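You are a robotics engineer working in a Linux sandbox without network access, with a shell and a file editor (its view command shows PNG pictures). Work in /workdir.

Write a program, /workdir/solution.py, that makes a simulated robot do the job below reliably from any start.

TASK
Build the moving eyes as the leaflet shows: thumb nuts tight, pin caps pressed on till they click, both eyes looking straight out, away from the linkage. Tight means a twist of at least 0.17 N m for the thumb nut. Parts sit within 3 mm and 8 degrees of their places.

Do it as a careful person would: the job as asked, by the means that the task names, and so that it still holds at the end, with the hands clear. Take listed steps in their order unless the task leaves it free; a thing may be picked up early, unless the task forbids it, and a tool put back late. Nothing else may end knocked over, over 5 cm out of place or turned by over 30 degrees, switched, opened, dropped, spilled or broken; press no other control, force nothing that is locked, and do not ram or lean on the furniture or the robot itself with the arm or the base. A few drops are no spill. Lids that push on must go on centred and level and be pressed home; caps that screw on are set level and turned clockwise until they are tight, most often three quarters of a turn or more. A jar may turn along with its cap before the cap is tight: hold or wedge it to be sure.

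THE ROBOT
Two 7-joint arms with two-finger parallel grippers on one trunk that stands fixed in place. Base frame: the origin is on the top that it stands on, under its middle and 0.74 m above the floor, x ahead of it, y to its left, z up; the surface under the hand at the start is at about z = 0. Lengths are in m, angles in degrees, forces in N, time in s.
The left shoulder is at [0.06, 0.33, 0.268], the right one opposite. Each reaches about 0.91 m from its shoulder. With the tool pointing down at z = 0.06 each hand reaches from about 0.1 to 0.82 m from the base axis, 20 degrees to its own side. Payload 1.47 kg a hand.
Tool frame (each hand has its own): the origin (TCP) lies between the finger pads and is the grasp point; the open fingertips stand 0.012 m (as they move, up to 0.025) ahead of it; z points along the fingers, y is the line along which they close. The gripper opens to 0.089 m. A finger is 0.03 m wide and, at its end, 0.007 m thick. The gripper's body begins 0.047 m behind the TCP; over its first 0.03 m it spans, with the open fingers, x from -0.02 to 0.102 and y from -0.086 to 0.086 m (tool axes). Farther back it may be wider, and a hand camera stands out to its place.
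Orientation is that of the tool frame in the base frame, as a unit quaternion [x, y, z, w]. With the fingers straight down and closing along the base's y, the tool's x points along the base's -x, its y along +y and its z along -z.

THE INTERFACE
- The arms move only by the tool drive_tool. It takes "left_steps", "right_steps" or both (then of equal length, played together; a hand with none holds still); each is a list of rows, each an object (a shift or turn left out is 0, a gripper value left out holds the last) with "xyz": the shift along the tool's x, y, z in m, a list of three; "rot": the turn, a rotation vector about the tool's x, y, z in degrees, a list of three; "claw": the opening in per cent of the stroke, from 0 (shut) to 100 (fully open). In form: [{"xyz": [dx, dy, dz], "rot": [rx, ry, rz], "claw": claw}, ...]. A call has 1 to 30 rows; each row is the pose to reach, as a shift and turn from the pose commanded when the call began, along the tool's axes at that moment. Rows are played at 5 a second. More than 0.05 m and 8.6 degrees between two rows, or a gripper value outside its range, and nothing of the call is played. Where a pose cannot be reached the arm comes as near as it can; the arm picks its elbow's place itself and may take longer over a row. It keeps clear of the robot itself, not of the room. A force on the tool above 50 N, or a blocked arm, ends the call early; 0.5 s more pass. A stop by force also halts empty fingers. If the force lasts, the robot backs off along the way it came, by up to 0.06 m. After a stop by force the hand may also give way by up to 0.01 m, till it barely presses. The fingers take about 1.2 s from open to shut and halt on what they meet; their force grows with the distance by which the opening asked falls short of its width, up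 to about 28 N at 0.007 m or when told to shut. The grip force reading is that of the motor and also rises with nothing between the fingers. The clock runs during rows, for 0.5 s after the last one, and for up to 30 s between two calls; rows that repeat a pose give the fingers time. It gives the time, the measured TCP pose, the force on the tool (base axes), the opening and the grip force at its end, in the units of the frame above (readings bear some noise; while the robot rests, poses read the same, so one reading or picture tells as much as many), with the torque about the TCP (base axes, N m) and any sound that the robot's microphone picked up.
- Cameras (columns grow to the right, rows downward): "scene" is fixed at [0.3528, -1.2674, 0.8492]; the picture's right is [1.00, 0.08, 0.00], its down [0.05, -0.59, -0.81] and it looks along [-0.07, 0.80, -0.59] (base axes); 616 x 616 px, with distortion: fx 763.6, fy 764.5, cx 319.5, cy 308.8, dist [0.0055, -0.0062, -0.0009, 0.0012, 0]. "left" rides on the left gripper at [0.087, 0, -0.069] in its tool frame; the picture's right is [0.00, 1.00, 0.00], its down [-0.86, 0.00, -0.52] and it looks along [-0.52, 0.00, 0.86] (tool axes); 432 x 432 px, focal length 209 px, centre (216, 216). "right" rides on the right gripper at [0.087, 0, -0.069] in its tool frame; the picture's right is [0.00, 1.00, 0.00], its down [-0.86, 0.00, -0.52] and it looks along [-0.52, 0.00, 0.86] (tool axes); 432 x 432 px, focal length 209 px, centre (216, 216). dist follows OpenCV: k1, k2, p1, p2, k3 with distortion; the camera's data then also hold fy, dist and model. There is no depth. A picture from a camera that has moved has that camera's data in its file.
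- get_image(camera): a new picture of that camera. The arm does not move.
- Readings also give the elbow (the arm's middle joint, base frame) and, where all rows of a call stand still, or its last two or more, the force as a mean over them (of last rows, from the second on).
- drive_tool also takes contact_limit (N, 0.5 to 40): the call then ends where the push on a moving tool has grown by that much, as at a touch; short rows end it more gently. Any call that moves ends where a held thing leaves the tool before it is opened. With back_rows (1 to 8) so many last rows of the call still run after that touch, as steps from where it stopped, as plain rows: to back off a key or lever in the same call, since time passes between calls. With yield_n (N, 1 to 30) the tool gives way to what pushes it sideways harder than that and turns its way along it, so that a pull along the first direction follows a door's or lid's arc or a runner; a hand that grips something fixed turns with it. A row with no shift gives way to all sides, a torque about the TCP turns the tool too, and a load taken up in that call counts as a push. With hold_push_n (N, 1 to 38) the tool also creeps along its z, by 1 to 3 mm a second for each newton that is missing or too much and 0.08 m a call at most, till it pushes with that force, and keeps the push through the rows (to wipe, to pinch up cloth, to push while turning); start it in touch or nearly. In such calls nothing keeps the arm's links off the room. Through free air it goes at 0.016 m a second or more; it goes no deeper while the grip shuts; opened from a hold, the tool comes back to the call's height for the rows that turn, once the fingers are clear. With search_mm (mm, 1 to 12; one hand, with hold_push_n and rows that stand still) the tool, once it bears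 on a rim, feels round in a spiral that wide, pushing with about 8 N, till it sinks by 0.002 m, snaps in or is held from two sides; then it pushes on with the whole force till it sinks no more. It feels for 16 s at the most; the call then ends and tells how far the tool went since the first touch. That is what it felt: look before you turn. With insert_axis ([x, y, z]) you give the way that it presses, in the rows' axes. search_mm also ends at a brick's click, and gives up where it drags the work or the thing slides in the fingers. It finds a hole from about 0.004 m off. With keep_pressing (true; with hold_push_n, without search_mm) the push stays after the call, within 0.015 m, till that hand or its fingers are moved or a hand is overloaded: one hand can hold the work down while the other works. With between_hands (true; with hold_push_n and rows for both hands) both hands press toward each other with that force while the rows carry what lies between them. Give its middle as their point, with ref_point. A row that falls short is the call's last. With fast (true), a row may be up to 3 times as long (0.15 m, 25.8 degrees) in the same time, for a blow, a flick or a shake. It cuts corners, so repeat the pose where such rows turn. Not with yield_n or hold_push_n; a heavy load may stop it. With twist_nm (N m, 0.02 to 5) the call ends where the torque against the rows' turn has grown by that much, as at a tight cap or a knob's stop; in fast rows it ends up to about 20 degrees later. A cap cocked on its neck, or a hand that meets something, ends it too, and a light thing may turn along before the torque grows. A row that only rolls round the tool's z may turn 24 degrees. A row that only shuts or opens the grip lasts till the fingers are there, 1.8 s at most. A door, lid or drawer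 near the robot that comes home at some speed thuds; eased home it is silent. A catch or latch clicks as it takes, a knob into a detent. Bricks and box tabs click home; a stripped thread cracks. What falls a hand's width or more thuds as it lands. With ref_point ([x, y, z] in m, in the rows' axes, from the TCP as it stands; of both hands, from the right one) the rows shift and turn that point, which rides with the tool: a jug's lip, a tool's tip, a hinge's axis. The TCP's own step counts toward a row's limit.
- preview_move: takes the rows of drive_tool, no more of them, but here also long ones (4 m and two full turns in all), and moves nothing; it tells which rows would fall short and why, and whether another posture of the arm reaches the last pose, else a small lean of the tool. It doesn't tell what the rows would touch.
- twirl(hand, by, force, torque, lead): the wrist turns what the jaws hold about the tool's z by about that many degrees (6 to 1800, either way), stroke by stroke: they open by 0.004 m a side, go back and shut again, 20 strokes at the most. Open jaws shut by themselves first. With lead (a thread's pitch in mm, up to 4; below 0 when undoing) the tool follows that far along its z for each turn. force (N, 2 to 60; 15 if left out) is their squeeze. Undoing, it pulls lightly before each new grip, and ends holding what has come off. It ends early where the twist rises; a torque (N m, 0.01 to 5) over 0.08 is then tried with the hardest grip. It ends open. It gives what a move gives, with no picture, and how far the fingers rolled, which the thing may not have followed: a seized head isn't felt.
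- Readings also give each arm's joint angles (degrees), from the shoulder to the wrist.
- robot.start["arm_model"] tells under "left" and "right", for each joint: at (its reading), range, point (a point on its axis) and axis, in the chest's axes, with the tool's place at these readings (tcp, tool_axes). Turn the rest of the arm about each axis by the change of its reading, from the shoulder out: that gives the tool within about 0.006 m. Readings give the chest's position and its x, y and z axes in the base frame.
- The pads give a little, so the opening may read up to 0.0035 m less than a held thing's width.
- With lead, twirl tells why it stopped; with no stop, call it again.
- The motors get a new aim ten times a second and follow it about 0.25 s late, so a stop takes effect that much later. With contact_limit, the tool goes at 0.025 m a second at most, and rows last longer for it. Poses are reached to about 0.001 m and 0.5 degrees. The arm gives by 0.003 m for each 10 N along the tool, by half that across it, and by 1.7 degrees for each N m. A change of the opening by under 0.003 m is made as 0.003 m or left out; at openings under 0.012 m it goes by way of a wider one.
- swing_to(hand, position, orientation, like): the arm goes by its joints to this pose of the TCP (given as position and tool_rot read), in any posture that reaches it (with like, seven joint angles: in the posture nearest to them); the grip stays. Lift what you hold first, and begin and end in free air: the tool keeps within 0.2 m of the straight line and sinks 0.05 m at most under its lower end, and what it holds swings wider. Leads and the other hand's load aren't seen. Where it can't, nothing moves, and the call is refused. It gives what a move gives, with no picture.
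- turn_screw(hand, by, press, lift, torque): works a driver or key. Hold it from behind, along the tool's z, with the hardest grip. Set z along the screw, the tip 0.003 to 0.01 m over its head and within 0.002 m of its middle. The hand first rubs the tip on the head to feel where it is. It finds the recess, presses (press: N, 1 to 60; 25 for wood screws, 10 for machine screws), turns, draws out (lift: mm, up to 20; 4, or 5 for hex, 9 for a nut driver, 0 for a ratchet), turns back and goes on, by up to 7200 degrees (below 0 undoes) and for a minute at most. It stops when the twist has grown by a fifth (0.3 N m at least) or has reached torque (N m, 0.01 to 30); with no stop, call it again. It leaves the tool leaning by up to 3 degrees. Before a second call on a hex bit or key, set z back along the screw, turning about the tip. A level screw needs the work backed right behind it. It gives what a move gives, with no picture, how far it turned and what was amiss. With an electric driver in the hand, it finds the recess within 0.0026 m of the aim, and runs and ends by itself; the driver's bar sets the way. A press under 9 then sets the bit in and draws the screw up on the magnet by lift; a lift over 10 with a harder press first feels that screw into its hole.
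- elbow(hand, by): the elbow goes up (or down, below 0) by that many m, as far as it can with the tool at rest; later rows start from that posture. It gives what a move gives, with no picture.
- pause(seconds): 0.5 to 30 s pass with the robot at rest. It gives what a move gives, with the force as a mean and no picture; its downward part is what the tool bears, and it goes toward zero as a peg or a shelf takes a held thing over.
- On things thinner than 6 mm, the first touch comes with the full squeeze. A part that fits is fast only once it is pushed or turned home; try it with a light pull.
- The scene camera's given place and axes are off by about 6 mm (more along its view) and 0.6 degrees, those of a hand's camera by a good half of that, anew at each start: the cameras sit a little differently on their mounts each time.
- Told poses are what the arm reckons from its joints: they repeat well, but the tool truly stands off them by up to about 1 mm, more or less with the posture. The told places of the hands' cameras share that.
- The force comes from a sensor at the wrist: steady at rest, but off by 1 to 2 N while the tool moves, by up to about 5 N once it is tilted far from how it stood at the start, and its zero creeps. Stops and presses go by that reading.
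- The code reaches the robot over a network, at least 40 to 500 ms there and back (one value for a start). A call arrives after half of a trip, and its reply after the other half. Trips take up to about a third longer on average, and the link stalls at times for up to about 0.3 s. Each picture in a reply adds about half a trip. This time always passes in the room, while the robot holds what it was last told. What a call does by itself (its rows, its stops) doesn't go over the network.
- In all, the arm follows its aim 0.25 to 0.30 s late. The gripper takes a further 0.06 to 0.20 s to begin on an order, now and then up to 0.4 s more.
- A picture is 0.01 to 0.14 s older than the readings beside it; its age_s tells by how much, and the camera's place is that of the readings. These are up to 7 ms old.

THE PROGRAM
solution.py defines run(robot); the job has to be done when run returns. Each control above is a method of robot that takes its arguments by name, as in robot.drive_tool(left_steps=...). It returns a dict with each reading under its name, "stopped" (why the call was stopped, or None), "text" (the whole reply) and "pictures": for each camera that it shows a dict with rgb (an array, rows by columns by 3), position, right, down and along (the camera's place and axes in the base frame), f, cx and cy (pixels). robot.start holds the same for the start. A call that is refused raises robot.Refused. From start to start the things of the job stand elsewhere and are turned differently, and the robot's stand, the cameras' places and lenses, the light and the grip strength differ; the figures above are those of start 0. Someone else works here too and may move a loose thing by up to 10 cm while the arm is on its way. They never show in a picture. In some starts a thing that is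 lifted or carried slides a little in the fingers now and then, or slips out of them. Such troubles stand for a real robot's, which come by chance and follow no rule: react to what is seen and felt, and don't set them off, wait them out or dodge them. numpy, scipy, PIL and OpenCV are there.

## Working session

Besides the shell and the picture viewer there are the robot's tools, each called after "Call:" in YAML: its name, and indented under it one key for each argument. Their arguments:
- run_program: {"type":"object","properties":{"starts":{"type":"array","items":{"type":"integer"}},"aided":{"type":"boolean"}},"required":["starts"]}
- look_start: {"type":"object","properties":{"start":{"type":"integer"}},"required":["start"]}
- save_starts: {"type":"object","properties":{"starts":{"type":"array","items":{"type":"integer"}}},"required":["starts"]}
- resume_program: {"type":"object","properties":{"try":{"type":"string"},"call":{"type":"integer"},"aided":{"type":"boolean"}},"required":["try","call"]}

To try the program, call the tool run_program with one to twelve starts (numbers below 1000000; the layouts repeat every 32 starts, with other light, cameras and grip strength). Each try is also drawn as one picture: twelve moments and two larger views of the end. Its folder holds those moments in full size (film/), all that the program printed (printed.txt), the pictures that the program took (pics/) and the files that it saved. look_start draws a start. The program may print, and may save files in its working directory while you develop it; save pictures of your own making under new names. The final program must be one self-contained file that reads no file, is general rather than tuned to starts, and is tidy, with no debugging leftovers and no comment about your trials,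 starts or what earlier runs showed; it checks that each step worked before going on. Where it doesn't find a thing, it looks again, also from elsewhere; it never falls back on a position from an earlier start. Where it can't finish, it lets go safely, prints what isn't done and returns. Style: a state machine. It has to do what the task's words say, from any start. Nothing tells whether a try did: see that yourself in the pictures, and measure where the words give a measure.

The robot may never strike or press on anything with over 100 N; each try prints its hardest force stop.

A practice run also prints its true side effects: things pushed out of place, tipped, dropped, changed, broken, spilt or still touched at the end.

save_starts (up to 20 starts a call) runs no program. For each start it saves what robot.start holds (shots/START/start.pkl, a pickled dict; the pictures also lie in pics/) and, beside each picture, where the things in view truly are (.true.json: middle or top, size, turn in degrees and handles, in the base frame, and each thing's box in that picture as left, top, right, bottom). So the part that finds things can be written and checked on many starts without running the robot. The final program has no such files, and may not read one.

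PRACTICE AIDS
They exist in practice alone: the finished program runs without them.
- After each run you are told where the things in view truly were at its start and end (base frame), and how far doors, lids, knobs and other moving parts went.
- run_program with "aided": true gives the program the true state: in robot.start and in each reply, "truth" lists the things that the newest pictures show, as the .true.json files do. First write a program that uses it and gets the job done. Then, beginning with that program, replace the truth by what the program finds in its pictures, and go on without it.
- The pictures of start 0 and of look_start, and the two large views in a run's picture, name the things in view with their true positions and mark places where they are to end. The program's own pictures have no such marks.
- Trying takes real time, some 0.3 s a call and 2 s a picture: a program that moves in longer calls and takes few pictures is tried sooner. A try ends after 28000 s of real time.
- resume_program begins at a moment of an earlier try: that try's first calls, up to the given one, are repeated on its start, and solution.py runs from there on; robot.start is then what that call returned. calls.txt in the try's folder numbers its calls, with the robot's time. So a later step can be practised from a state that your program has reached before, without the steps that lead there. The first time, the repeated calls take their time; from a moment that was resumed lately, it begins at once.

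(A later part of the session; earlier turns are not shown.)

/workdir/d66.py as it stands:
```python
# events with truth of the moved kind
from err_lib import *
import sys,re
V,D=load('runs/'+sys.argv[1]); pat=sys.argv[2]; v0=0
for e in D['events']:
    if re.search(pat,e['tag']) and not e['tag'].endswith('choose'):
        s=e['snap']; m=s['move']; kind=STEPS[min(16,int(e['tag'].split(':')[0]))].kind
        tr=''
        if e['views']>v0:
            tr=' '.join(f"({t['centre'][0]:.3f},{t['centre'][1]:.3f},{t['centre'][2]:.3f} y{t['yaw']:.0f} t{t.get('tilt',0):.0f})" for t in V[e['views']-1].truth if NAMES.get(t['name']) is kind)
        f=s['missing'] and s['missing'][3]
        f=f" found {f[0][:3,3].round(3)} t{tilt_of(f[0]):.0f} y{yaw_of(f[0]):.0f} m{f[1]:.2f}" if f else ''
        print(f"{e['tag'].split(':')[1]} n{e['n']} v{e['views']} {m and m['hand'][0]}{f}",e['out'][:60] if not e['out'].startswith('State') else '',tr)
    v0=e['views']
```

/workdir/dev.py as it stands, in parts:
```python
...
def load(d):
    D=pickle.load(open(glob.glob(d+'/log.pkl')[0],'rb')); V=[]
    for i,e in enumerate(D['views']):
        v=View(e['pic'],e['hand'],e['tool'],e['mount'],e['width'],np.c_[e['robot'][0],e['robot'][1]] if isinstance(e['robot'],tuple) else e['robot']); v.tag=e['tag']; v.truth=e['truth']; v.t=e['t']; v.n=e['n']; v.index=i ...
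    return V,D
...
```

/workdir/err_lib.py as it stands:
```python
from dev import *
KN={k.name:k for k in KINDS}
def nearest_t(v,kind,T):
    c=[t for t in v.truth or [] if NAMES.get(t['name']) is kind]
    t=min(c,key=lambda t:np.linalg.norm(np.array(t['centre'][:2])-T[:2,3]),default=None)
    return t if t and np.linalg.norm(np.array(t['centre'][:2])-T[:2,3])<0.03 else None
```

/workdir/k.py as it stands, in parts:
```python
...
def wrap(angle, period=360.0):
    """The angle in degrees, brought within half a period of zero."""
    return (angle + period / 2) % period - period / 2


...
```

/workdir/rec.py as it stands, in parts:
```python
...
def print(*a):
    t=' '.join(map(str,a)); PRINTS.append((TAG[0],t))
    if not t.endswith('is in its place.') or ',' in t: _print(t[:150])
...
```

Call:
run_program:
  starts: [128,129,132,133,135,136,139,142,144,145,146,148]
  aided: true

```text
start 128: the program ran to its end; ended at 1334 s after 795 calls; force stops 0; side effects: none; picture: runs/042_start128/film.png
truly, at the start (base frame, m): eye drive plate middle [0.381, -0.175, 0.024], turned -135.0 degrees; white spacer middle [0.488, -0.27, 0.009], turned -58.0 degrees; blue eye lever middle [0.179, -0.185, 0.013], turned -145.0 degrees; eyeball middle [0.183, -0.055, 0.017], turned 155.0 degrees; blue eye lever middle [0.245, 0.13, 0.013], turned -125.0 degrees; eyeball middle [0.244, 0.042, 0.017], turned -54.0 degrees; gear motor middle [0.477, -0.338, 0.017], turned -33.0 degrees; motor strap middle [0.286, -0.379, 0.004], turned -114.0 degrees; orange crank wheel middle [0.557, -0.298, 0.014], turned -108.0 degrees; red tie bar middle [0.165, 0.056, 0.012], turned 49.0 degrees; green link middle [0.573, -0.221, 0.004], turned -27.0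 degrees; thumb nut middle [0.405, -0.476, 0.007], turned 68.0 degrees; thumb nut middle [0.71, -0.111, 0.007], turned 164.0 degrees; pin cap middle [0.189, 0.01, 0.007], turned 54.0 degrees; pin cap middle [0.381, -0.388, 0.007], turned -23.0 degrees; pin cap middle [0.439, -0.375, 0.007], turned 64.0 degrees
truly, at the end (base frame, m): eye drive plate middle [0.38, -0.175, 0.024], turned -135.0 degrees; white spacer middle [0.391, -0.084, 0.018], turned -57.0 degrees; blue eye lever middle [0.408, -0.099, 0.04], turned -44.0 degrees; eyeball middle [0.392, -0.084, 0.054], turned -134.0 degrees; white spacer middle [0.335, -0.141, 0.018], turned -38.0 degrees; blue eye lever middle [0.351, -0.156, 0.04], turned -44.0 degrees; eyeball middle [0.335, -0.141, 0.054], turned -135.0 degrees; gear motor middle [0.364, -0.246, 0.025], turned -135.0 degrees; motor strap middle [0.348, -0.263, 0.035], turned -45.0 degrees; orange crank wheel middle [0.381, -0.229, 0.047], turned -136.0 degrees; red tie bar middle [0.396, -0.144, 0.049], turned 45.0 degrees; green link middle [0.384, -0.182, 0.049], turned -107.0 degrees; thumb nut middle [0.326, -0.242, 0.045], turned 103.0 degrees; thumb nut middle [0.369, -0.284, 0.045], turned 102.0 degrees; pin cap middle [0.373, -0.22, 0.06], turned 154.0 degrees; pin cap middle [0.395, -0.144, 0.06], turned 10.0 degrees
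motor, grasp: the gear motor is not where it was
The second nut is tight.
The first nut is tight.
first spacer, aim: the part slipped out of the right hand
tie bar, carry: the part slipped out of the right hand
The moving eyes are built.
real 1441s robot 1334s calls 795 pics 164

start 129: the program ran to its end; ended at 1915 s after 880 calls; force stops 0; side effects: none; picture: runs/042_start129/film.png
truly, at the start (base frame, m): eye drive plate middle [0.35, -0.144, 0.024], turned -45.0 degrees; white spacer middle [0.187, 0.009, 0.009], turned 86.0 degrees; blue eye lever middle [0.133, -0.177, 0.013], turned 81.0 degrees; eyeball middle [0.241, -0.237, 0.017], turned 172.0 degrees; white spacer middle [0.295, 0.107, 0.009], turned -140.0 degrees; blue eye lever middle [0.111, -0.074, 0.013], turned 62.0 degrees; eyeball middle [0.258, 0.037, 0.017], turned 115.0 degrees; gear motor middle [0.568, -0.303, 0.017], turned 22.0 degrees; motor strap middle [0.609, -0.2, 0.004], turned -41.0 degrees; orange crank wheel middle [0.242, -0.358, 0.014], turned 56.0 degrees; red tie bar middle [0.14, 0.075, 0.012], turned -125.0 degrees; green link middle [0.458, -0.056, 0.004], turned -81.0 degrees; thumb nut middle [0.481, -0.239, 0.007], turned -3.0 degrees; thumb nut middle [0.499, -0.348, 0.007], turned -10.0 degrees; pin cap middle [0.357, 0.067, 0.007], turned -130.0 degrees; pin cap middle [0.167, 0.209, 0.007], turned -164.0 degrees
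truly, at the end (base frame, m): eye drive plate middle [0.349, -0.145, 0.024], turned -46.0 degrees; white spacer middle [0.258, -0.133, 0.018], turned 82.0 degrees; blue eye lever middle [0.275, -0.118, 0.04], turned 43.0 degrees; eyeball middle [0.314, -0.19, 0.054], turned -47.0 degrees; white spacer middle [0.314, -0.19, 0.018], turned -175.0 degrees; blue eye lever middle [0.331, -0.175, 0.04], turned 43.0 degrees; eyeball middle [0.258, -0.133, 0.054], turned -46.0 degrees; gear motor middle [0.42, -0.163, 0.025], turned -46.0 degrees; motor strap middle [0.437, -0.178, 0.035], turned -136.0 degrees; orange crank wheel middle [0.403, -0.146, 0.047], turned -41.0 degrees; red tie bar middle [0.319, -0.131, 0.049], turned 135.0 degrees; green link middle [0.357, -0.143, 0.049], turned -18.0 degrees; thumb nut middle [0.415, -0.2, 0.045], turned -46.0 degrees; thumb nut middle [0.458, -0.158, 0.045], turned 161.0 degrees; pin cap middle [0.347, -0.16, 0.052], turned 175.0 degrees; pin cap middle [0.319, -0.131, 0.06], turned 125.0 degrees
The second nut is tight.
first spacer, tighten: the first nut does not get tight
The first nut is tight.
second lever, grasp: the part slipped out of the left hand
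first lever's cap, grasp: the part slipped out of the right hand
The moving eyes are built.
real 2081s robot 1915s calls 880 pics 170

start 132: the program ran to its end; ended at 1280 s after 688 calls; force stops 0; side effects: none; picture: runs/042_start132/film.png
truly, at the start (base frame, m): eye drive plate middle [0.346, 0.251, 0.024], turned -90.0 degrees; white spacer middle [0.186, 0.347, 0.009], turned -69.0 degrees; blue eye lever middle [0.416, 0.501, 0.013], turned 45.0 degrees; eyeball middle [0.489, 0.475, 0.017], turned -96.0 degrees; white spacer middle [0.51, 0.538, 0.009], turned -121.0 degrees; blue eye lever middle [0.271, 0.409, 0.013], turned -25.0 degrees; eyeball middle [0.487, 0.635, 0.017], turned -41.0 degrees; gear motor middle [0.163, 0.178, 0.017], turned -43.0 degrees; motor strap middle [0.219, 0.03, 0.004], turned 152.0 degrees; orange crank wheel middle [0.49, 0.191, 0.014], turned 159.0 degrees; red tie bar middle [0.263, 0.533, 0.012], turned 56.0 degrees; green link middle [0.541, -0.052, 0.004], turned -9.0 degrees; thumb nut middle [0.358, 0.019, 0.007], turned -92.0 degrees; thumb nut middle [0.405, -0.045, 0.007], turned 112.0 degrees; pin cap middle [0.348, 0.412, 0.007], turned 178.0 degrees; pin cap middle [0.55, 0.531, 0.007], turned 154.0 degrees
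truly, at the end (base frame, m): eye drive plate middle [0.345, 0.249, 0.024], turned -91.0 degrees; white spacer middle [0.288, 0.322, 0.018], turned -134.0 degrees; blue eye lever middle [0.311, 0.242, 0.04], turned -2.0 degrees; eyeball middle [0.289, 0.322, 0.054], turned -91.0 degrees; white spacer middle [0.288, 0.243, 0.018], turned -160.0 degrees; blue eye lever middle [0.311, 0.322, 0.04], turned -1.0 degrees; eyeball middle [0.288, 0.243, 0.054], turned -92.0 degrees; gear motor middle [0.383, 0.187, 0.025], turned -91.0 degrees; motor strap middle [0.383, 0.164, 0.035], turned 179.0 degrees; orange crank wheel middle [0.383, 0.211, 0.047], turned -91.0 degrees; red tie bar middle [0.333, 0.281, 0.049], turned 89.0 degrees; green link middle [0.352, 0.246, 0.049], turned 118.0 degrees; thumb nut middle [0.412, 0.163, 0.045], turned 83.0 degrees; thumb nut middle [0.352, 0.164, 0.045], turned 119.0 degrees; pin cap middle [0.37, 0.211, 0.06], turned 151.0 degrees; pin cap middle [0.333, 0.281, 0.06], turned 123.0 degrees
The second nut is tight.
The first nut is tight.
The moving eyes are built.
real 1412s robot 1280s calls 688 pics 138

start 133: the program ran to its end; ended at 1513 s after 719 calls; force stops 0; side effects: none; picture: runs/042_start133/film.png
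truly, at the start (base frame, m): eye drive plate middle [0.35, -0.144, 0.024], turned -45.0 degrees; white spacer middle [0.053, -0.141, 0.009], turned 96.0 degrees; blue eye lever middle [0.338, 0.241, 0.013], turned 170.0 degrees; eyeball middle [0.353, 0.035, 0.017], turned 28.0 degrees; white spacer middle [0.249, 0.212, 0.009], turned 134.0 degrees; eyeball middle [0.307, 0.09, 0.017], turned -98.0 degrees; gear motor middle [0.463, -0.391, 0.017], turned -36.0 degrees; motor strap middle [0.336, -0.334, 0.004], turned 14.0 degrees; orange crank wheel middle [0.585, -0.276, 0.014], turned -120.0 degrees; red tie bar middle [0.12, 0.025, 0.012], turned 159.0 degrees; green link middle [0.765, -0.145, 0.004], turned 173.0 degrees; thumb nut middle [0.409, -0.521, 0.007], turned -61.0 degrees; thumb nut middle [0.496, -0.278, 0.007], turned 19.0 degrees; pin cap middle [0.402, -0.005, 0.007], turned 132.0 degrees; pin cap middle [0.458, -0.054, 0.007], turned -79.0 degrees; pin cap middle [0.555, -0.405, 0.007], turned -138.0 degrees
truly, at the end (base frame, m): eye drive plate middle [0.35, -0.145, 0.024], turned -45.0 degrees; white spacer middle [0.259, -0.133, 0.018], turned 113.0 degrees; blue eye lever middle [0.332, -0.175, 0.04], turned 40.0 degrees; eyeball middle [0.315, -0.19, 0.054], turned -50.0 degrees; white spacer middle [0.315, -0.19, 0.018], turned 85.0 degrees; blue eye lever middle [0.276, -0.119, 0.04], turned 41.0 degrees; eyeball middle [0.259, -0.133, 0.054], turned -49.0 degrees; gear motor middle [0.421, -0.162, 0.025], turned -46.0 degrees; motor strap middle [0.438, -0.178, 0.035], turned 45.0 degrees; orange crank wheel middle [0.404, -0.145, 0.047], turned -42.0 degrees; red tie bar middle [0.321, -0.133, 0.049], turned 135.0 degrees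; green link middle [0.358, -0.143, 0.049], turned -16.0 degrees; thumb nut middle [0.416, -0.2, 0.045], turned -28.0 degrees; thumb nut middle [0.459, -0.158, 0.045], turned -174.0 degrees; pin cap middle [0.293, -0.104, 0.052], turned -2.0 degrees; pin cap middle [0.321, -0.133, 0.06], turned 116.0 degrees
The second nut is tight.
The first nut is tight.
link, grasp: the part slipped out of the right hand
The moving eyes are built.
real 1619s robot 1513s calls 719 pics 148

start 135: the program ran to its end; ended at 1416 s after 775 calls; force stops 0; side effects: none; picture: runs/042_start135/film.png
truly, at the start (base frame, m): eye drive plate middle [0.315, -0.109, 0.024], turned -45.0 degrees; white spacer middle [0.202, -0.214, 0.009], turned 107.0 degrees; blue eye lever middle [0.183, 0.005, 0.013], turned -41.0 degrees; eyeball middle [0.098, 0.21, 0.017], turned 31.0 degrees; white spacer middle [0.283, 0.282, 0.009], turned -169.0 degrees; blue eye lever middle [0.039, -0.148, 0.013], turned 163.0 degrees; eyeball middle [0.203, 0.082, 0.017], turned 105.0 degrees; gear motor middle [0.484, -0.22, 0.017], turned -155.0 degrees; motor strap middle [0.43, -0.297, 0.004], turned -54.0 degrees; orange crank wheel middle [0.226, -0.285, 0.014], turned -135.0 degrees; red tie bar middle [0.141, 0.105, 0.012], turned -129.0 degrees; green link middle [0.32, -0.403, 0.004], turned -101.0 degrees; thumb nut middle [0.535, -0.296, 0.007], turned 30.0 degrees; thumb nut middle [0.587, -0.223, 0.007], turned -48.0 degrees; pin cap middle [0.21, 0.209, 0.007], turned 134.0 degrees; pin cap middle [0.244, 0.111, 0.007], turned 136.0 degrees
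truly, at the end (base frame, m): eye drive plate middle [0.313, -0.108, 0.024], turned -46.0 degrees; white spacer middle [0.222, -0.096, 0.018], turned 98.0 degrees; blue eye lever middle [0.238, -0.08, 0.04], turned 44.0 degrees; eyeball middle [0.278, -0.153, 0.054], turned -47.0 degrees; white spacer middle [0.278, -0.153, 0.018], turned 143.0 degrees; blue eye lever middle [0.294, -0.138, 0.04], turned 43.0 degrees; eyeball middle [0.222, -0.096, 0.054], turned -48.0 degrees; gear motor middle [0.384, -0.126, 0.025], turned -46.0 degrees; motor strap middle [0.4, -0.142, 0.035], turned -136.0 degrees; orange crank wheel middle [0.368, -0.108, 0.047], turned -46.0 degrees; red tie bar middle [0.283, -0.093, 0.049], turned 134.0 degrees; green link middle [0.32, -0.105, 0.049], turned -18.0 degrees; thumb nut middle [0.422, -0.122, 0.045], turned -143.0 degrees; thumb nut middle [0.379, -0.164, 0.045], turned -31.0 degrees; pin cap middle [0.358, -0.117, 0.06], turned 166.0 degrees; pin cap middle [0.31, -0.122, 0.052], turned 105.0 degrees
The second nut is tight.
The first nut is tight.
tie bar's cap, carry: the part slipped out of the right hand
first eye, carry: the part slipped out of the left hand
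The moving eyes are built.
real 1463s robot 1416s calls 775 pics 160

start 136: the program ran to its end; ended at 1349 s after 751 calls; force stops 0; side effects: none; picture: runs/042_start136/film.png
truly, at the start (base frame, m): eye drive plate middle [0.354, 0.248, 0.024], turned -86.0 degrees; white spacer middle [0.485, 0.355, 0.009], turned -159.0 degrees; blue eye lever middle [0.154, 0.493, 0.013], turned 115.0 degrees; eyeball middle [0.387, 0.578, 0.017], turned -162.0 degrees; white spacer middle [0.329, 0.421, 0.009], turned 5.0 degrees; blue eye lever middle [0.564, 0.575, 0.013], turned -11.0 degrees; eyeball middle [0.397, 0.412, 0.017], turned -16.0 degrees; gear motor middle [0.49, 0.111, 0.017], turned 89.0 degrees; motor strap middle [0.18, 0.169, 0.004], turned -101.0 degrees; orange crank wheel middle [0.49, 0.249, 0.014], turned -173.0 degrees; red tie bar middle [0.494, 0.455, 0.012], turned 69.0 degrees; green link middle [0.479, -0.053, 0.004], turned -149.0 degrees; thumb nut middle [0.361, 0.042, 0.007], turned 81.0 degrees; thumb nut middle [0.415, 0.02, 0.007], turned -63.0 degrees; pin cap middle [0.205, 0.342, 0.007], turned 40.0 degrees; pin cap middle [0.479, 0.316, 0.007], turned 92.0 degrees
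truly, at the end (base frame, m): eye drive plate middle [0.351, 0.247, 0.024], turned -87.0 degrees; white spacer middle [0.295, 0.237, 0.018], turned 130.0 degrees; blue eye lever middle [0.318, 0.238, 0.04], turned 3.0 degrees; eyeball middle [0.295, 0.237, 0.054], turned -87.0 degrees; white spacer middle [0.292, 0.317, 0.018], turned -21.0 degrees; blue eye lever middle [0.314, 0.318, 0.04], turned 2.0 degrees; eyeball middle [0.291, 0.316, 0.054], turned -88.0 degrees; gear motor middle [0.393, 0.188, 0.025], turned -88.0 degrees; motor strap middle [0.394, 0.165, 0.035], turned 3.0 degrees; orange crank wheel middle [0.392, 0.212, 0.047], turned -89.0 degrees; red tie bar middle [0.338, 0.279, 0.049], turned 93.0 degrees; green link middle [0.359, 0.245, 0.049], turned -58.0 degrees; thumb nut middle [0.364, 0.162, 0.045], turned 74.0 degrees; thumb nut middle [0.424, 0.165, 0.045], turned 108.0 degrees; pin cap middle [0.38, 0.212, 0.06], turned -8.0 degrees; pin cap middle [0.34, 0.24, 0.052], turned 82.0 degrees
The second nut is tight.
The first nut is tight.
The moving eyes are built.
real 1410s robot 1349s calls 750 pics 147

start 139: the program ran to its end; ended at 1511 s after 756 calls; force stops 0; side effects: none; picture: runs/042_start139/film.png
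truly, at the start (base frame, m): eye drive plate middle [0.35, -0.144, 0.024], turned -45.0 degrees; white spacer middle [0.078, 0.072, 0.009], turned -151.0 degrees; blue eye lever middle [0.214, 0.006, 0.013], turned -97.0 degrees; eyeball middle [0.27, 0.069, 0.017], turned 146.0 degrees; white spacer middle [0.318, 0.027, 0.009], turned 147.0 degrees; blue eye lever middle [0.445, -0.047, 0.013], turned 101.0 degrees; eyeball middle [0.116, -0.072, 0.017], turned -110.0 degrees; gear motor middle [0.52, -0.307, 0.017], turned -58.0 degrees; motor strap middle [0.43, -0.491, 0.004], turned 5.0 degrees; orange crank wheel middle [0.669, -0.233, 0.014], turned -16.0 degrees; red tie bar middle [0.178, 0.092, 0.012], turned 35.0 degrees; green link middle [0.552, -0.173, 0.004], turned 19.0 degrees; thumb nut middle [0.273, -0.272, 0.007], turned 69.0 degrees; thumb nut middle [0.379, -0.333, 0.007], turned -99.0 degrees; pin cap middle [0.513, -0.098, 0.007], turned -106.0 degrees; pin cap middle [0.502, -0.143, 0.007], turned -135.0 degrees
truly, at the end (base frame, m): eye drive plate middle [0.35, -0.144, 0.024], turned -45.0 degrees; white spacer middle [0.315, -0.19, 0.018], turned 39.0 degrees; blue eye lever middle [0.331, -0.174, 0.04], turned 45.0 degrees; eyeball middle [0.315, -0.19, 0.054], turned -44.0 degrees; white spacer middle [0.259, -0.133, 0.018], turned 119.0 degrees; blue eye lever middle [0.274, -0.117, 0.04], turned 45.0 degrees; eyeball middle [0.258, -0.134, 0.054], turned -46.0 degrees; gear motor middle [0.42, -0.16, 0.026], turned -45.0 degrees; motor strap middle [0.437, -0.177, 0.035], turned 45.0 degrees; orange crank wheel middle [0.403, -0.143, 0.047], turned -45.0 degrees; red tie bar middle [0.319, -0.129, 0.049], turned -45.0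 degrees; green link middle [0.356, -0.141, 0.049], turned 163.0 degrees; thumb nut middle [0.458, -0.156, 0.045], turned -23.0 degrees; thumb nut middle [0.416, -0.198, 0.046], turned -3.0 degrees; pin cap middle [0.347, -0.158, 0.052], turned -153.0 degrees; pin cap middle [0.319, -0.129, 0.06], turned -138.0 degrees
second nut, grasp: the part slipped out of the left hand
The second nut is tight.
The first nut is tight.
The moving eyes are built.
real 1520s robot 1511s calls 756 pics 157

start 142: the program ran to its end; ended at 1554 s after 785 calls; force stops 0; side effects: none; picture: runs/042_start142/film.png
truly, at the start (base frame, m): eye drive plate middle [0.375, -0.164, 0.024], turned 138.0 degrees; white spacer middle [0.324, 0.273, 0.009], turned 4.0 degrees; blue eye lever middle [0.222, -0.07, 0.013], turned 144.0 degrees; eyeball middle [0.096, 0.058, 0.017], turned 153.0 degrees; white spacer middle [0.285, 0.179, 0.009], turned -121.0 degrees; blue eye lever middle [0.136, -0.245, 0.013], turned -39.0 degrees; eyeball middle [0.244, 0.01, 0.017], turned 32.0 degrees; gear motor middle [0.509, -0.454, 0.017], turned -34.0 degrees; motor strap middle [0.302, -0.402, 0.004], turned -45.0 degrees; orange crank wheel middle [0.331, -0.335, 0.014], turned 77.0 degrees; red tie bar middle [0.222, 0.09, 0.012], turned 53.0 degrees; green link middle [0.651, -0.258, 0.004], turned 56.0 degrees; thumb nut middle [0.568, -0.2, 0.007], turned 78.0 degrees; thumb nut middle [0.54, -0.136, 0.007], turned -148.0 degrees; pin cap middle [0.091, -0.051, 0.007], turned 145.0 degrees; pin cap middle [0.107, 0.131, 0.007], turned -179.0 degrees
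truly, at the end (base frame, m): eye drive plate middle [0.373, -0.163, 0.024], turned 137.0 degrees; white spacer middle [0.405, -0.116, 0.018], turned -19.0 degrees; blue eye lever middle [0.449, -0.187, 0.04], turned -133.0 degrees; eyeball middle [0.406, -0.116, 0.054], turned 138.0 degrees; white spacer middle [0.465, -0.17, 0.018], turned -179.0 degrees; blue eye lever middle [0.391, -0.133, 0.04], turned -132.0 degrees; eyeball middle [0.465, -0.17, 0.054], turned 138.0 degrees; gear motor middle [0.302, -0.15, 0.025], turned 137.0 degrees; motor strap middle [0.284, -0.134, 0.035], turned 47.0 degrees; orange crank wheel middle [0.319, -0.166, 0.047], turned 136.0 degrees; red tie bar middle [0.405, -0.176, 0.049], turned -43.0 degrees; green link middle [0.367, -0.166, 0.049], turned 166.0 degrees; thumb nut middle [0.264, -0.156, 0.045], turned 48.0 degrees; thumb nut middle [0.304, -0.111, 0.045], turned 59.0 degrees; pin cap middle [0.328, -0.157, 0.06], turned -170.0 degrees; pin cap middle [0.376, -0.149, 0.052], turned 134.0 degrees
first nut, run_down: the nut is not on its stud
The second nut is tight.
The first nut is tight.
first lever's cap, grasp: the pin cap is not where it was
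The moving eyes are built.
real 1668s robot 1554s calls 785 pics 161

start 144: the program ran to its end; ended at 1750 s after 847 calls; force stops 0; side effects: none; picture: runs/042_start144/film.png
truly, at the start (base frame, m): eye drive plate middle [0.272, -0.274, 0.024], turned -134.0 degrees; white spacer middle [0.099, 0.108, 0.009], turned -140.0 degrees; blue eye lever middle [0.274, -0.081, 0.013], turned 19.0 degrees; eyeball middle [0.169, -0.009, 0.017], turned 13.0 degrees; white spacer middle [0.28, 0.129, 0.009], turned -92.0 degrees; blue eye lever middle [0.249, 0.176, 0.013], turned 29.0 degrees; eyeball middle [0.231, 0.037, 0.017], turned 126.0 degrees; gear motor middle [0.372, -0.45, 0.017], turned -153.0 degrees; motor strap middle [0.621, -0.252, 0.004], turned -134.0 degrees; orange crank wheel middle [0.443, -0.106, 0.014], turned 7.0 degrees; red tie bar middle [0.17, -0.137, 0.012], turned 120.0 degrees; green link middle [0.359, -0.023, 0.004], turned -133.0 degrees; thumb nut middle [0.52, -0.25, 0.007], turned 94.0 degrees; thumb nut middle [0.34, -0.134, 0.007], turned -2.0 degrees; pin cap middle [0.217, -0.047, 0.007], turned 104.0 degrees; pin cap middle [0.36, 0.208, 0.007], turned -145.0 degrees
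truly, at the end (base frame, m): eye drive plate middle [0.271, -0.274, 0.024], turned -134.0 degrees; white spacer middle [0.225, -0.239, 0.018], turned 145.0 degrees; blue eye lever middle [0.242, -0.255, 0.04], turned -42.0 degrees; eyeball middle [0.28, -0.182, 0.054], turned -134.0 degrees; blue eye lever middle [0.297, -0.198, 0.04], turned -43.0 degrees; eyeball middle [0.225, -0.24, 0.054], turned -132.0 degrees; gear motor middle [0.255, -0.344, 0.025], turned -135.0 degrees; motor strap middle [0.239, -0.362, 0.035], turned -44.0 degrees; orange crank wheel middle [0.272, -0.327, 0.047], turned -135.0 degrees; red tie bar middle [0.286, -0.241, 0.049], turned -134.0 degrees; green link middle [0.274, -0.28, 0.049], turned -107.0 degrees; thumb nut middle [0.26, -0.383, 0.045], turned -143.0 degrees; thumb nut middle [0.217, -0.341, 0.045], turned -33.0 degrees; pin cap middle [0.258, -0.27, 0.052], turned 101.0 degrees; pin cap middle [0.263, -0.318, 0.06], turned 169.0 degrees; pin cap middle [0.313, -0.213, 0.052], turned 161.0 degrees
motor, grasp: the gear motor is not where it was
The second nut is tight.
The first nut is tight.
tie bar's cap, verify: the pin cap is not seen in its place
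The moving eyes are built.
real 1765s robot 1750s calls 846 pics 156

start 145: the program ran to its end; ended at 1255 s after 676 calls; force stops 0; side effects: none; picture: runs/042_start145/film.png
truly, at the start (base frame, m): eye drive plate middle [0.35, -0.144, 0.024], turned -45.0 degrees; white spacer middle [0.102, -0.027, 0.009], turned -33.0 degrees; blue eye lever middle [0.501, -0.225, 0.013], turned 179.0 degrees; eyeball middle [0.485, -0.085, 0.017], turned 10.0 degrees; white spacer middle [0.161, -0.152, 0.009], turned 179.0 degrees; blue eye lever middle [0.319, 0.057, 0.013], turned -80.0 degrees; eyeball middle [0.389, 0.017, 0.017], turned 123.0 degrees; gear motor middle [0.311, -0.326, 0.017], turned 29.0 degrees; motor strap middle [0.674, -0.204, 0.004], turned -82.0 degrees; orange crank wheel middle [0.381, -0.353, 0.014], turned -20.0 degrees; red tie bar middle [0.218, 0.064, 0.012], turned 120.0 degrees; green link middle [0.312, -0.44, 0.004], turned -108.0 degrees; thumb nut middle [0.54, -0.273, 0.007], turned -85.0 degrees; thumb nut middle [0.549, -0.36, 0.007], turned 132.0 degrees; pin cap middle [0.112, -0.068, 0.007], turned 83.0 degrees; pin cap middle [0.219, -0.259, 0.007], turned 114.0 degrees
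truly, at the end (base frame, m): eye drive plate middle [0.348, -0.147, 0.024], turned -46.0 degrees; white spacer middle [0.312, -0.191, 0.018], turned -99.0 degrees; blue eye lever middle [0.328, -0.175, 0.04], turned 46.0 degrees; eyeball middle [0.257, -0.134, 0.054], turned -46.0 degrees; white spacer middle [0.257, -0.133, 0.018], turned -172.0 degrees; blue eye lever middle [0.273, -0.117, 0.04], turned 45.0 degrees; eyeball middle [0.312, -0.19, 0.054], turned -44.0 degrees; gear motor middle [0.418, -0.165, 0.025], turned -46.0 degrees; motor strap middle [0.434, -0.182, 0.035], turned 43.0 degrees; orange crank wheel middle [0.401, -0.147, 0.047], turned -47.0 degrees; red tie bar middle [0.316, -0.13, 0.049], turned 134.0 degrees; green link middle [0.354, -0.143, 0.049], turned -19.0 degrees; thumb nut middle [0.413, -0.203, 0.045], turned -78.0 degrees; thumb nut middle [0.456, -0.162, 0.045], turned 157.0 degrees; pin cap middle [0.392, -0.156, 0.06], turned -29.0 degrees; pin cap middle [0.316, -0.13, 0.06], turned 128.0 degrees
The second nut is tight.
The first nut is tight.
The moving eyes are built.
real 1349s robot 1255s calls 676 pics 138

start 146: the program ran to its end; ended at 1678 s after 775 calls; force stops 0; side effects: none; picture: runs/042_start146/film.png
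truly, at the start (base frame, m): eye drive plate middle [0.35, -0.144, 0.024], turned -45.0 degrees; white spacer middle [0.259, -0.016, 0.009], turned 125.0 degrees; blue eye lever middle [0.19, -0.046, 0.013], turned 138.0 degrees; eyeball middle [0.216, 0.053, 0.017], turned 71.0 degrees; white spacer middle [0.28, 0.103, 0.009], turned 110.0 degrees; blue eye lever middle [0.214, 0.141, 0.013], turned 144.0 degrees; eyeball middle [0.146, -0.079, 0.017], turned 107.0 degrees; gear motor middle [0.323, -0.322, 0.017], turned -105.0 degrees; motor strap middle [0.387, -0.466, 0.004], turned 133.0 degrees; orange crank wheel middle [0.53, -0.24, 0.014], turned 34.0 degrees; red tie bar middle [0.109, -0.011, 0.012], turned -150.0 degrees; green link middle [0.646, -0.241, 0.004], turned -82.0 degrees; thumb nut middle [0.464, -0.372, 0.007], turned 149.0 degrees; thumb nut middle [0.458, -0.063, 0.007], turned 77.0 degrees; pin cap middle [0.498, -0.1, 0.007], turned -51.0 degrees; pin cap middle [0.393, -0.006, 0.007], turned 83.0 degrees
truly, at the end (base frame, m): eye drive plate middle [0.349, -0.145, 0.024], turned -45.0 degrees; white spacer middle [0.258, -0.133, 0.018], turned 125.0 degrees; blue eye lever middle [0.274, -0.117, 0.04], turned 45.0 degrees; eyeball middle [0.259, -0.133, 0.054], turned -45.0 degrees; white spacer middle [0.314, -0.19, 0.018], turned 89.0 degrees; blue eye lever middle [0.331, -0.174, 0.04], turned 44.0 degrees; eyeball middle [0.315, -0.19, 0.054], turned -46.0 degrees; gear motor middle [0.42, -0.162, 0.025], turned -46.0 degrees; motor strap middle [0.437, -0.178, 0.035], turned -136.0 degrees; orange crank wheel middle [0.404, -0.144, 0.047], turned -47.0 degrees; red tie bar middle [0.319, -0.13, 0.049], turned -45.0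 degrees; green link middle [0.357, -0.141, 0.049], turned -17.0 degrees; thumb nut middle [0.458, -0.158, 0.045], turned -12.0 degrees; thumb nut middle [0.415, -0.2, 0.045], turned 151.0 degrees; pin cap middle [0.29, -0.101, 0.052], turned -31.0 degrees; pin cap middle [0.394, -0.153, 0.06], turned 75.0 degrees
first nut, grasp: the part slipped out of the right hand
The second nut is tight.
The first nut is tight.
The moving eyes are built.
real 1576s robot 1678s calls 775 pics 157

start 148: the program ran to its end; ended at 1598 s after 806 calls; force stops 0; side effects: none; picture: runs/042_start148/film.png
truly, at the start (base frame, m): eye drive plate middle [0.182, -0.131, 0.024], turned -104.0 degrees; white spacer middle [0.3, 0.085, 0.009], turned 13.0 degrees; blue eye lever middle [0.374, -0.103, 0.013], turned -35.0 degrees; eyeball middle [0.419, -0.004, 0.017], turned -2.0 degrees; white spacer middle [0.46, 0.059, 0.009], turned 110.0 degrees; blue eye lever middle [0.272, 0.148, 0.013], turned 55.0 degrees; eyeball middle [0.409, 0.144, 0.017], turned 74.0 degrees; gear motor middle [0.263, -0.343, 0.017], turned 166.0 degrees; motor strap middle [0.365, -0.191, 0.004], turned -68.0 degrees; orange crank wheel middle [0.477, -0.079, 0.014], turned 21.0 degrees; red tie bar middle [0.303, 0.32, 0.012], turned 140.0 degrees; green link middle [0.477, -0.224, 0.004], turned -135.0 degrees; thumb nut middle [0.377, -0.264, 0.007], turned -163.0 degrees; thumb nut middle [0.56, -0.335, 0.007], turned -165.0 degrees; pin cap middle [0.571, 0.245, 0.007], turned -158.0 degrees; pin cap middle [0.337, 0.027, 0.007], turned -50.0 degrees
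truly, at the end (base frame, m): eye drive plate middle [0.181, -0.129, 0.024], turned -105.0 degrees; white spacer middle [0.144, -0.045, 0.018], turned -22.0 degrees; blue eye lever middle [0.146, -0.129, 0.04], turned -16.0 degrees; eyeball middle [0.144, -0.045, 0.054], turned -106.0 degrees; white spacer middle [0.124, -0.123, 0.018], turned 56.0 degrees; blue eye lever middle [0.166, -0.051, 0.04], turned -15.0 degrees; eyeball middle [0.124, -0.123, 0.054], turned -106.0 degrees; gear motor middle [0.202, -0.199, 0.025], turned -105.0 degrees; motor strap middle [0.197, -0.221, 0.035], turned 165.0 degrees; orange crank wheel middle [0.209, -0.175, 0.047], turned -104.0 degrees; red tie bar middle [0.178, -0.096, 0.049], turned 75.0 degrees; green link middle [0.187, -0.134, 0.049], turned -77.0 degrees; thumb nut middle [0.167, -0.214, 0.045], turned -174.0 degrees; thumb nut middle [0.226, -0.229, 0.045], turned 115.0 degrees; pin cap middle [0.196, -0.172, 0.06], turned 159.0 degrees; pin cap middle [0.167, -0.135, 0.052], turned -69.0 degrees
The second nut is tight.
The first nut is tight.
tie bar's cap, grasp: the part slipped out of the left hand
The moving eyes are built.
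real 1518s robot 1598s calls 806 pics 158
```

```bash
cd /workdir; sed -n 148,178p src/d_models.py; cat > d77.py <<'E'
# lever, crank and tie deviations after each step (truth)
from err_lib import *
import glob,sys
for d in sorted(sum([glob.glob(g) for g in sys.argv[1:]],[])):
    D=pickle.load(open(d+'/log.pkl','rb')); out=[]
    for k in range(7,18):
        ev=[e for e in D['events'] if e['tag'].startswith(f'{k}:') and e['tag'].split(':')[1] in('verify','inspect')]
        if not ev: continue
        T=D['views'][ev[-1]['views']-1]['truth']; P=[t for t in T if 'plate' in t['name']]
        if not P: out.append('?'); continue
        py=P[0]['yaw']; L=[wrap(t['yaw']-py-90) for t in T if 'lever' in t['name'] and t['centre'][2]>0.03]
        C=[wrap(t['yaw']-py) for t in T if 'crank' in t['name'] and t['centre'][2]>0.03]
        out.append(f"{k}:{np.mean(L) if L else np.nan:+.0f}/{C[0] if C else 0:+.0f}")
    print(d[5:],' '.join(out))
print(T[0])
E
python3 d77.py 'runs/041_*' 'runs/042_*'
```

```text
@dataclasses.dataclass(eq=False)
class Step:
    """A part's place: on one point, or across two, each given as (what bears it, x, y) in that thing's frame."""
    name: str
    kind: Kind
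    z: float
    points: list
    turn: float = 0.0       # against what bears it


STEPS = (
    Step("motor", MOTOR, 9, [("plate", *CRADLE)]),
    Step("strap", STRAP, 31, [("plate", *stud) for stud in STUDS]),
    Step("first nut", NUT, 39, [("plate", *STUDS[0])]),
    Step("second nut", NUT, 39, [("plate", *STUDS[1])]),
    Step("first spacer", SPACER, 9, [("plate", *PIVOTS[0])]),
    Step("second spacer", SPACER, 9, [("plate", *PIVOTS[1])]),
    Step("first lever", LEVER, 27, [("plate", PIVOTS[0][0], PIVOTS[0][1] + LEVER_HALF)], 90),
    Step("second lever", LEVER, 27, [("plate", PIVOTS[1][0], PIVOTS[1][1] + LEVER_HALF)], 90),
    Step("crank", CRANK, 33, [("motor", SHAFT_X, 0)], -90),
    Step("tie bar", TIE, 37, [("first lever", LEVER_HALF, 0), ("second lever", LEVER_HALF, 0)]),
    Step("link", LINK, 45, [("tie bar", 0, 0), ("crank", CRANK_THROW, 0)]),
    Step("first lever's cap", CAP, 45.3, [("first lever", LEVER_HALF, 0)]),
    Step("second lever's cap", CAP, 45.3, [("second lever", LEVER_HALF, 0)]),
    Step("tie bar's cap", CAP, 53.3, [("tie bar", 0, 0)]),
    Step("crank's cap", CAP, 53.3, [("crank", CRANK_THROW, 0)]),
    Step("first eye", EYE, 37, [("first lever", -LEVER_HALF, 0)], 180),
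    Step("second eye", EYE, 37, [("second lever", -LEVER_HALF, 0)], 180),
)
041_start102 7:-0/+0 8:-0/+0 9:+0/+0 10:+0/-2 11:+1/-2 12:-1/-2 13:-2/-1 14:-1/+0 15:-1/+0 16:-0/+0 17:-0/+0
041_start103 7:+0/+0 8:+0/+1 9:+0/+1 10:+0/+1 11:+2/+0 12:+2/-1 13:+2/-1 14:+2/+0 15:+2/+0 16:+4/-5 17:+4/-5
041_start105 
041_start106 7:+0/+0 8:+0/+3 9:+0/+3 10:+0/+3 11:+1/+3 12:+0/+3 13:-1/+3 14:-1/+3 15:-1/+3 16:+0/+2 17:+0/+2
041_start108 7:+0/+0 8:+0/-1 9:+2/-1 10:+2/-3 11:+0/-3 12:-0/-3 13:+0/-3 14:+0/+2 15:+0/+2 16:+0/+1 17:+0/+1
041_start109 7:+0/+0 8:+0/+3 9:-1/+3 10:-1/+0 11:-0/+0 12:-2/+0 13:-2/+0 14:+2/-3 15:+0/-3 16:+0/-3 17:+0/-3
041_start111 7:-1/+0 8:-1/+0 9:-1/+0 10:-0/-1 11:+0/-1 12:+1/-3 13:+2/-4 14:-2/-5 15:+2/-5 16:+2/-5 17:+2/-5
041_start115 7:+0/+0 8:+0/-2 9:+0/-2 10:+0/-1 11:-4/+4 12:-4/+4 13:-2/+4 14:-2/+0 15:-2/+0 16:-2/+0 17:-2/+0
041_start117 7:+0/+0 8:+0/-1 9:+1/-1 10:+1/+0 11:+1/+0 12:+1/+0 13:+1/+0 14:+1/+2 15:+1/+2 16:+0/+2 17:+0/+2
041_start119 7:+0/+0 8:+0/+0 9:+0/+0 10:+0/-1 11:+1/-1 12:+2/-2 13:+0/+0 14:+2/+1 15:+2/+1 16:+2/+1 17:+2/+1
041_start121 7:+0/+0 8:+0/-1 9:+0/-1 10:+0/-1 11:+0/-1 12:-0/-1 13:+0/-1 14:+0/+0 15:+0/+0 16:+0/+0 17:+0/+0
041_start124 7:+0/+0 8:+0/-1 9:+0/-1 10:+0/-1 11:-1/-1 12:-1/-1 13:-1/+0 14:-1/+2 15:+0/+2 16:-0/+2 17:-0/+2
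042_start128 7:+0/+0 8:+0/-1 9:+3/-1 10:+2/-4 11:+4/-4 12:+2/-4 13:+3/-4 14:+1/-1 15:+1/-1 16:+1/-1 17:+1/-1
042_start129 7:+0/+0 8:+0/+0 9:+0/+0 10:+0/+0 11:+0/+0 12:+0/-1 13:-1/+2 14:-1/+5 15:-1/+5 16:-1/+5 17:-1/+5
042_start132 7:+0/+0 8:+0/+0 9:+0/+0 10:+0/+1 11:+0/+1 12:+0/+1 13:-3/+4 14:+0/+0 15:+0/+0 16:-0/+0 17:-0/+0
042_start133 7:+0/+0 8:+0/-1 9:-1/-1 10:-1/+3 11:-5/+4 12:-5/+4 13:-6/+4 14:-5/+3 15:-4/+3 16:-4/+3 17:-4/+3
042_start135 7:-0/+0 8:-0/+1 9:-1/+1 10:-1/+0 11:-0/+0 12:-0/+0 13:-0/+0 14:-0/+0 15:-0/+0 16:-0/+0 17:-0/+0
042_start136 7:+0/+0 8:+0/+1 9:-1/+1 10:-1/+2 11:+0/+2 12:+0/+2 13:+1/+2 14:+1/-2 15:-0/-2 16:-0/-2 17:-0/-2
042_start139 7:+0/+0 8:+0/+0 9:+2/+0 10:+2/+0 11:+2/+0 12:+2/+0 13:+0/+1 14:+0/+0 15:+0/+0 16:+0/+0 17:+0/+0
042_start142 7:+0/+0 8:+0/+1 9:-1/+1 10:-1/+4 11:+0/+4 12:+1/+4 13:-2/+5 14:+0/-1 15:+0/-1 16:+0/-1 17:+0/-1
042_start144 7:+0/+0 8:+0/+0 9:-0/+0 10:-0/+1 11:+1/+1 12:+0/+1 13:+2/-5 14:+2/+0 15:+2/-1 16:+2/-1 17:+2/-1
042_start145 7:-0/+0 8:-0/+0 9:-1/+0 10:-1/+0 11:-1/+0 12:-1/+0 13:-1/+0 14:-1/+2 15:-0/+2 16:+2/-1 17:+2/-1
042_start146 7:-0/+0 8:-0/-1 9:+0/-1 10:+0/-1 11:+0/-1 12:+0/-4 13:-0/-4 14:-0/-2 15:-0/-2 16:-0/-2 17:-0/-2
042_start148 7:+1/+0 8:+1/+0 9:+2/+0 10:+0/+0 11:+1/+0 12:+1/+0 13:+0/+0 14:+0/+1 15:+0/+1 16:-0/+1 17:-0/+1
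{'name': 'eye drive plate', 'centre': [0.181, -0.129, 0.024], 'size': [0.225, 0.173, 0.047], 'yaw': -105.0, 'tilt': 0, 'foot_top_z': [0.0, 0.047]}
```

```bash
cd /workdir; sed -n 120,230p src/e_vision.py; grep -n "def agreement" -A14 src/ka_stray.py; python3 d66.py 042_start144 '^13:' | cut -c1-230;  python3 d66.py 042_start142 '^2:'| cut -c1-230; python3 ev.py 042_start129 '^(2|3|4):(run_down|tighten|recover|hunt|resume|insert)'
```

```text
    pixels = view.pixels(local)
    along = view.pixels(local + samples[:, 3:6] @ to_camera[:3, :3].T) - pixels
    length = np.linalg.norm(along, axis=1) + 1e-9
    normals = np.c_[-along[:, 1], along[:, 0]] / length[:, None]
    return local, pixels, normals, samples[:, 12] * np.minimum(length / 3, 1.0)


def edge_profiles(view, samples, T, reach):
    """Looks across each edge, so many pixels far, for the picture's edges.

    Returns per sample a row of offsets in pixels, how clearly an edge shows at each (0 to 1),
    the offset's rates by a step of the shape and by a step of the camera, and a weight.
    """
    local, pixels, normals, weights = edge_geometry(view, samples, T)
    offsets = np.arange(-reach - 1.0, reach + 1.01, 0.5)
    across = pixels[:, None] + offsets[:, None] * normals[:, None]
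    aside = np.c_[normals[:, 1], -normals[:, 0]][:, None]
    profile = sum(view.sample(view.colour, across + k * aside) for k in (-1, 0, 1)) / 3
    slope = np.linalg.norm(profile[:, 2:] - profile[:, :-2], axis=2)
    before, here, after = slope[:, :-2], slope[:, 1:-1], slope[:, 2:]
    clear = here ** 2 / (here ** 2 + EDGE_CONTRAST ** 2) * ((here >= before) & (here > after))
    found = offsets[2:-2] + np.clip(0.25 * (before - after) / np.minimum(before - 2 * here + after, -1e-9), -0.25, 0.25)
    rate = np.c_[normals, -(normals * local[:, :2]).sum(1) / local[:, 2]] * (view.f / local[:, 2:])
    own = rate @ (inverse(view.camera) @ T)[:3, :3]
    return found, clear, np.c_[own, np.cross(samples[:, :3], own)], -np.c_[rate, np.cross(local, rate)], weights


def match_edges(view, samples, T, reach):
    """As edge_profiles, with only the likeliest edge for each sample."""
    found, clear, *rest = edge_profiles(view, samples, T, reach)
    pick = np.arange(len(found)), (clear * np.exp(-(found / (reach + 0.5)) ** 2)).argmax(1)
    return found[pick], clear[pick], *rest


def robust(offsets, reach):
    return 1 / (1 + (offsets / max(0.45, 0.3 * reach)) ** 2) ** 2


def spread(x, y, z, roll, pitch, yaw):
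    """Standard deviations of a pose, from mm and degrees."""
    return np.r_[np.array([x, y, z]) * MM, np.radians([roll, pitch, yaw])]


def step_between(A, B):
    shift, turn = difference(A, B)
    return np.r_[shift, np.radians(turn)]


def best_shift(views, samples, T, stiffness, guess):
    """The small level shift at which the most edges coincide with the picture's; it tells close, parallel edges apart."""
    ticks = np.linspace(-2.5, 2.5, 15) * min(np.linalg.norm(view.eye - T[:3, 3]) / view.f for view in views)
    shifts = np.array(list(itertools.product(ticks, ticks)))
    away = shifts + step_between(guess, T)[:2]
    scores = -0.5 * (away @ stiffness * away).sum(1)
    bins = np.arange(-4, 4.1, 0.25)
    for view, seen in zip(views, samples):
        if len(seen):
            found, clear, J, _, weights = edge_profiles(view, seen[::1 + len(seen) // 500], T, 4)
            table = (clear[..., None] * np.exp(-((found[..., None] - bins) / 0.7) ** 2)).max(1)
            index = np.clip(np.round((shifts @ J[:, :2].T - bins[0]) / 0.25), 0, len(bins) - 1).astype(int)
            scores += table[np.arange(len(table)), index] @ weights
    return flat(*shifts[scores.argmax()])


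def fit(views, shape, guess, sigma, others=(), frame=None):
    """Refines a pose by the edges in the views; returns it and the share of edges found.

    The guess may be off by sigma, in its own axes or in those of a frame.
    """
    axes = np.kron(np.eye(2), np.eye(3) if frame is None else guess[:3, :3].T @ frame[:3, :3])
    T, stiffness, support = guess, axes / sigma ** 2 @ axes.T, 0.0
    for count, reach in enumerate((4, 3, 2, 1.5, 1.5, 1.5)):
        if count in (0, 3):
            samples = [visible_edges(view, shape, T, others) for view in views]
        if count == 3:
            T = T @ best_shift(views, samples, T, stiffness[:2, :2], guess)
        normal = stiffness.copy()
        pull = -normal @ step_between(guess, T)
        found = total = 0.0
        for view, seen in zip(views, samples):
            if len(seen):
                offsets, clear, J, _, weights = match_edges(view, seen, T, reach)
                w = weights * clear * robust(offsets, reach)
                normal += (J.T * w) @ J
                pull += (J.T * w) @ offsets
                found += (weights * clear * np.exp(-(offsets / 1.2) ** 2)).sum()
                total += weights.sum()
        T = T @ nudge(np.linalg.solve(normal, pull))
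        support = found / (total + 1.0)
    return T, support


def sweep(views, shape, T, span, step, turns=(0,), others=()):
    """Tries a pose at level shifts within a span and at some turns; returns the best and its score."""
    ticks = np.arange(-round(span / step), round(span / step) + 1) * step
    shifts = np.array([(x, y, 0) for x in ticks for y in ticks])
    best = T, -1.0
    for turn in turns:
        posed = flat(*T[:3, 3], turn) @ pose(axes=T[:3, :3])
        scores, total = np.zeros(len(shifts)), 3.0
        for view in views:
            samples = visible_edges(view, shape, posed, others)
            samples = samples[::1 + len(samples) // 400]
            if len(samples):
                local, _, (nx, ny), weights = (part.T if k == 2 else part for k, part in enumerate(edge_geometry(view, samples, posed)))
                grain = view.sample(view.grain, view.pixels(local + (shifts @ view.camera[:3, :3])[:, None]))
                scores += grain[..., 0] @ (weights * (nx * nx - ny * ny)) + grain[..., 1] @ (weights * 2 * nx * ny)
                total += weights.sum()
        if scores.max() / total > best[1]:
            best = pose(shifts[scores.argmax()]) @ posed, scores.max() / total
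    return best
105:def agreement(views, shape, T, things, reach):
106-    """The length of a shape's edges that the views show within so many pixels, less half of the rest."""
107-    total = 0.0
108-    for view in views:
109-        samples = visible_edges(view, shape, T, things)
110-        if len(samples):
111-            offsets, clear, _, _, weights = match_edges(view, samples, T, reach)
112-            total += weights @ (1.5 * clear * np.exp(-(offsets / (0.8 * reach)) ** 2) - 0.5)
113-    return total
114-
115-
116-def look_alikes(kind, T):
117-    """The poses that have much the same outline as this one."""
118-    spins = range(0, 360, 10 if kind.round and len(kind.like) == 1 else 180)
119-    return [T @ pose(kind.middle) @ turned(x=flip) @ turned(z=spin) @ pose(-kind.middle) for flip in (0, 180) for spin in spins]
approach n602 v121 r  (0.257,-0.271,0.052 y99 t0) (0.313,-0.213,0.052 y161 t0)
grasp n607 v122 r  (0.257,-0.271,0.052 y99 t0) (0.313,-0.213,0.052 y161 t0)
carry n611 v123 r  (0.257,-0.271,0.052 y99 t0) (0.313,-0.213,0.052 y161 t0)
aim n614 v124 r  (0.257,-0.271,0.052 y99 t0) (0.313,-0.213,0.052 y161 t0)
insert n616 v124 r  
release n618 v124 r  
press n643 v125 l  (0.259,-0.269,0.052 y102 t0) (0.315,-0.211,0.052 y164 t0)
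verify n644 v126 l Trouble('the pin cap is not seen in its place') (0.259,-0.269,0.052 y102 t0) (0.315,-0.211,0.052 y164 t0)
recover n645 v127 l  (0.259,-0.269,0.052 y102 t0) (0.315,-0.211,0.052 y164 t0)
hunt n658 v130 l found [ 0.286 -0.24   0.055] t0 y-134 m1.00  (0.259,-0.269,0.052 y102 t0) (0.315,-0.211,0.052 y164 t0)
resume n658 v130 l  
press n685 v131 l  (0.259,-0.269,0.052 y102 t0) (0.315,-0.211,0.052 y164 t0)
press n712 v132 l  (0.259,-0.269,0.052 y102 t0) (0.315,-0.212,0.052 y163 t0)
verify n713 v133 l  (0.258,-0.270,0.052 y101 t0) (0.314,-0.213,0.052 y163 t0)
approach n147 v33 r  (0.568,-0.200,0.007 y78 t0) (0.540,-0.136,0.007 y-148 t0)
grasp n152 v34 r  (0.568,-0.200,0.007 y78 t0) (0.540,-0.136,0.007 y-148 t0)
carry n156 v35 r  (0.311,-0.087,0.069 y102 t0) (0.540,-0.136,0.007 y-148 t0)
aim n159 v36 r  (0.306,-0.114,0.058 y103 t0) (0.540,-0.136,0.007 y-148 t0)
insert n162 v36 r  
carry n165 v37 r  (0.311,-0.087,0.068 y77 t3) (0.540,-0.136,0.007 y-148 t0)
aim n168 v38 r  (0.303,-0.113,0.060 y78 t1) (0.540,-0.136,0.007 y-148 t0)
insert n170 v38 r  
run_down n173 v39 r Trouble('the nut is not on its stud') (0.265,-0.067,0.007 y-114 t0) (0.540,-0.136,0.007 y-148 t0)
recover n175 v40 r  (0.265,-0.067,0.007 y-114 t0) (0.540,-0.136,0.007 y-148 t0)
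hunt n186 v43 r  (0.265,-0.067,0.007 y-114 t0) (0.540,-0.136,0.007 y-148 t0)
inspect n198 v46 r  (0.265,-0.067,0.007 y-114 t0) (0.540,-0.136,0.007 y-148 t0)
approach n208 v47 l  (0.265,-0.067,0.007 y-114 t0) (0.540,-0.136,0.007 y-148 t0)
grasp n213 v48 l  (0.265,-0.067,0.007 y-114 t0) (0.540,-0.136,0.007 y-148 t0)
carry n217 v49 l  (0.265,-0.067,0.007 y-114 t0) (0.329,-0.118,0.070 y65 t0)
aim n220 v50 l  (0.265,-0.067,0.007 y-114 t0) (0.304,-0.111,0.058 y65 t0)
insert n222 v50 l  
run_down n261 v63 l  (0.265,-0.067,0.007 y-114 t0) (0.304,-0.113,0.046 y-79 t0)
release n263 v63 l  
verify n264 v64 l  (0.265,-0.067,0.007 y-114 t0) (0.304,-0.113,0.046 y-79 t0)
2:insert n144-146 v36-36 real21 cpu0 dt18 
2:run_down n146-185 v36-49 real165 cpu1 dt150 
3:insert n205-207 v54-54 real16 cpu0 dt10 
3:run_down n207-246 v54-67 real172 cpu1 dt141 
4:tighten n249-276 v68-69 real184 cpu1 dt159 
4:tighten n276-306 v69-70 real274 cpu1 dt231 Trouble('the first nut does not get tight')
4:recover n306-308 v70-71 real1 cpu0 dt1 
4:tighten n308-333 v71-72 real163 cpu1 dt144 
4:insert n354-355 v76-76 real8 cpu0 dt6 
```

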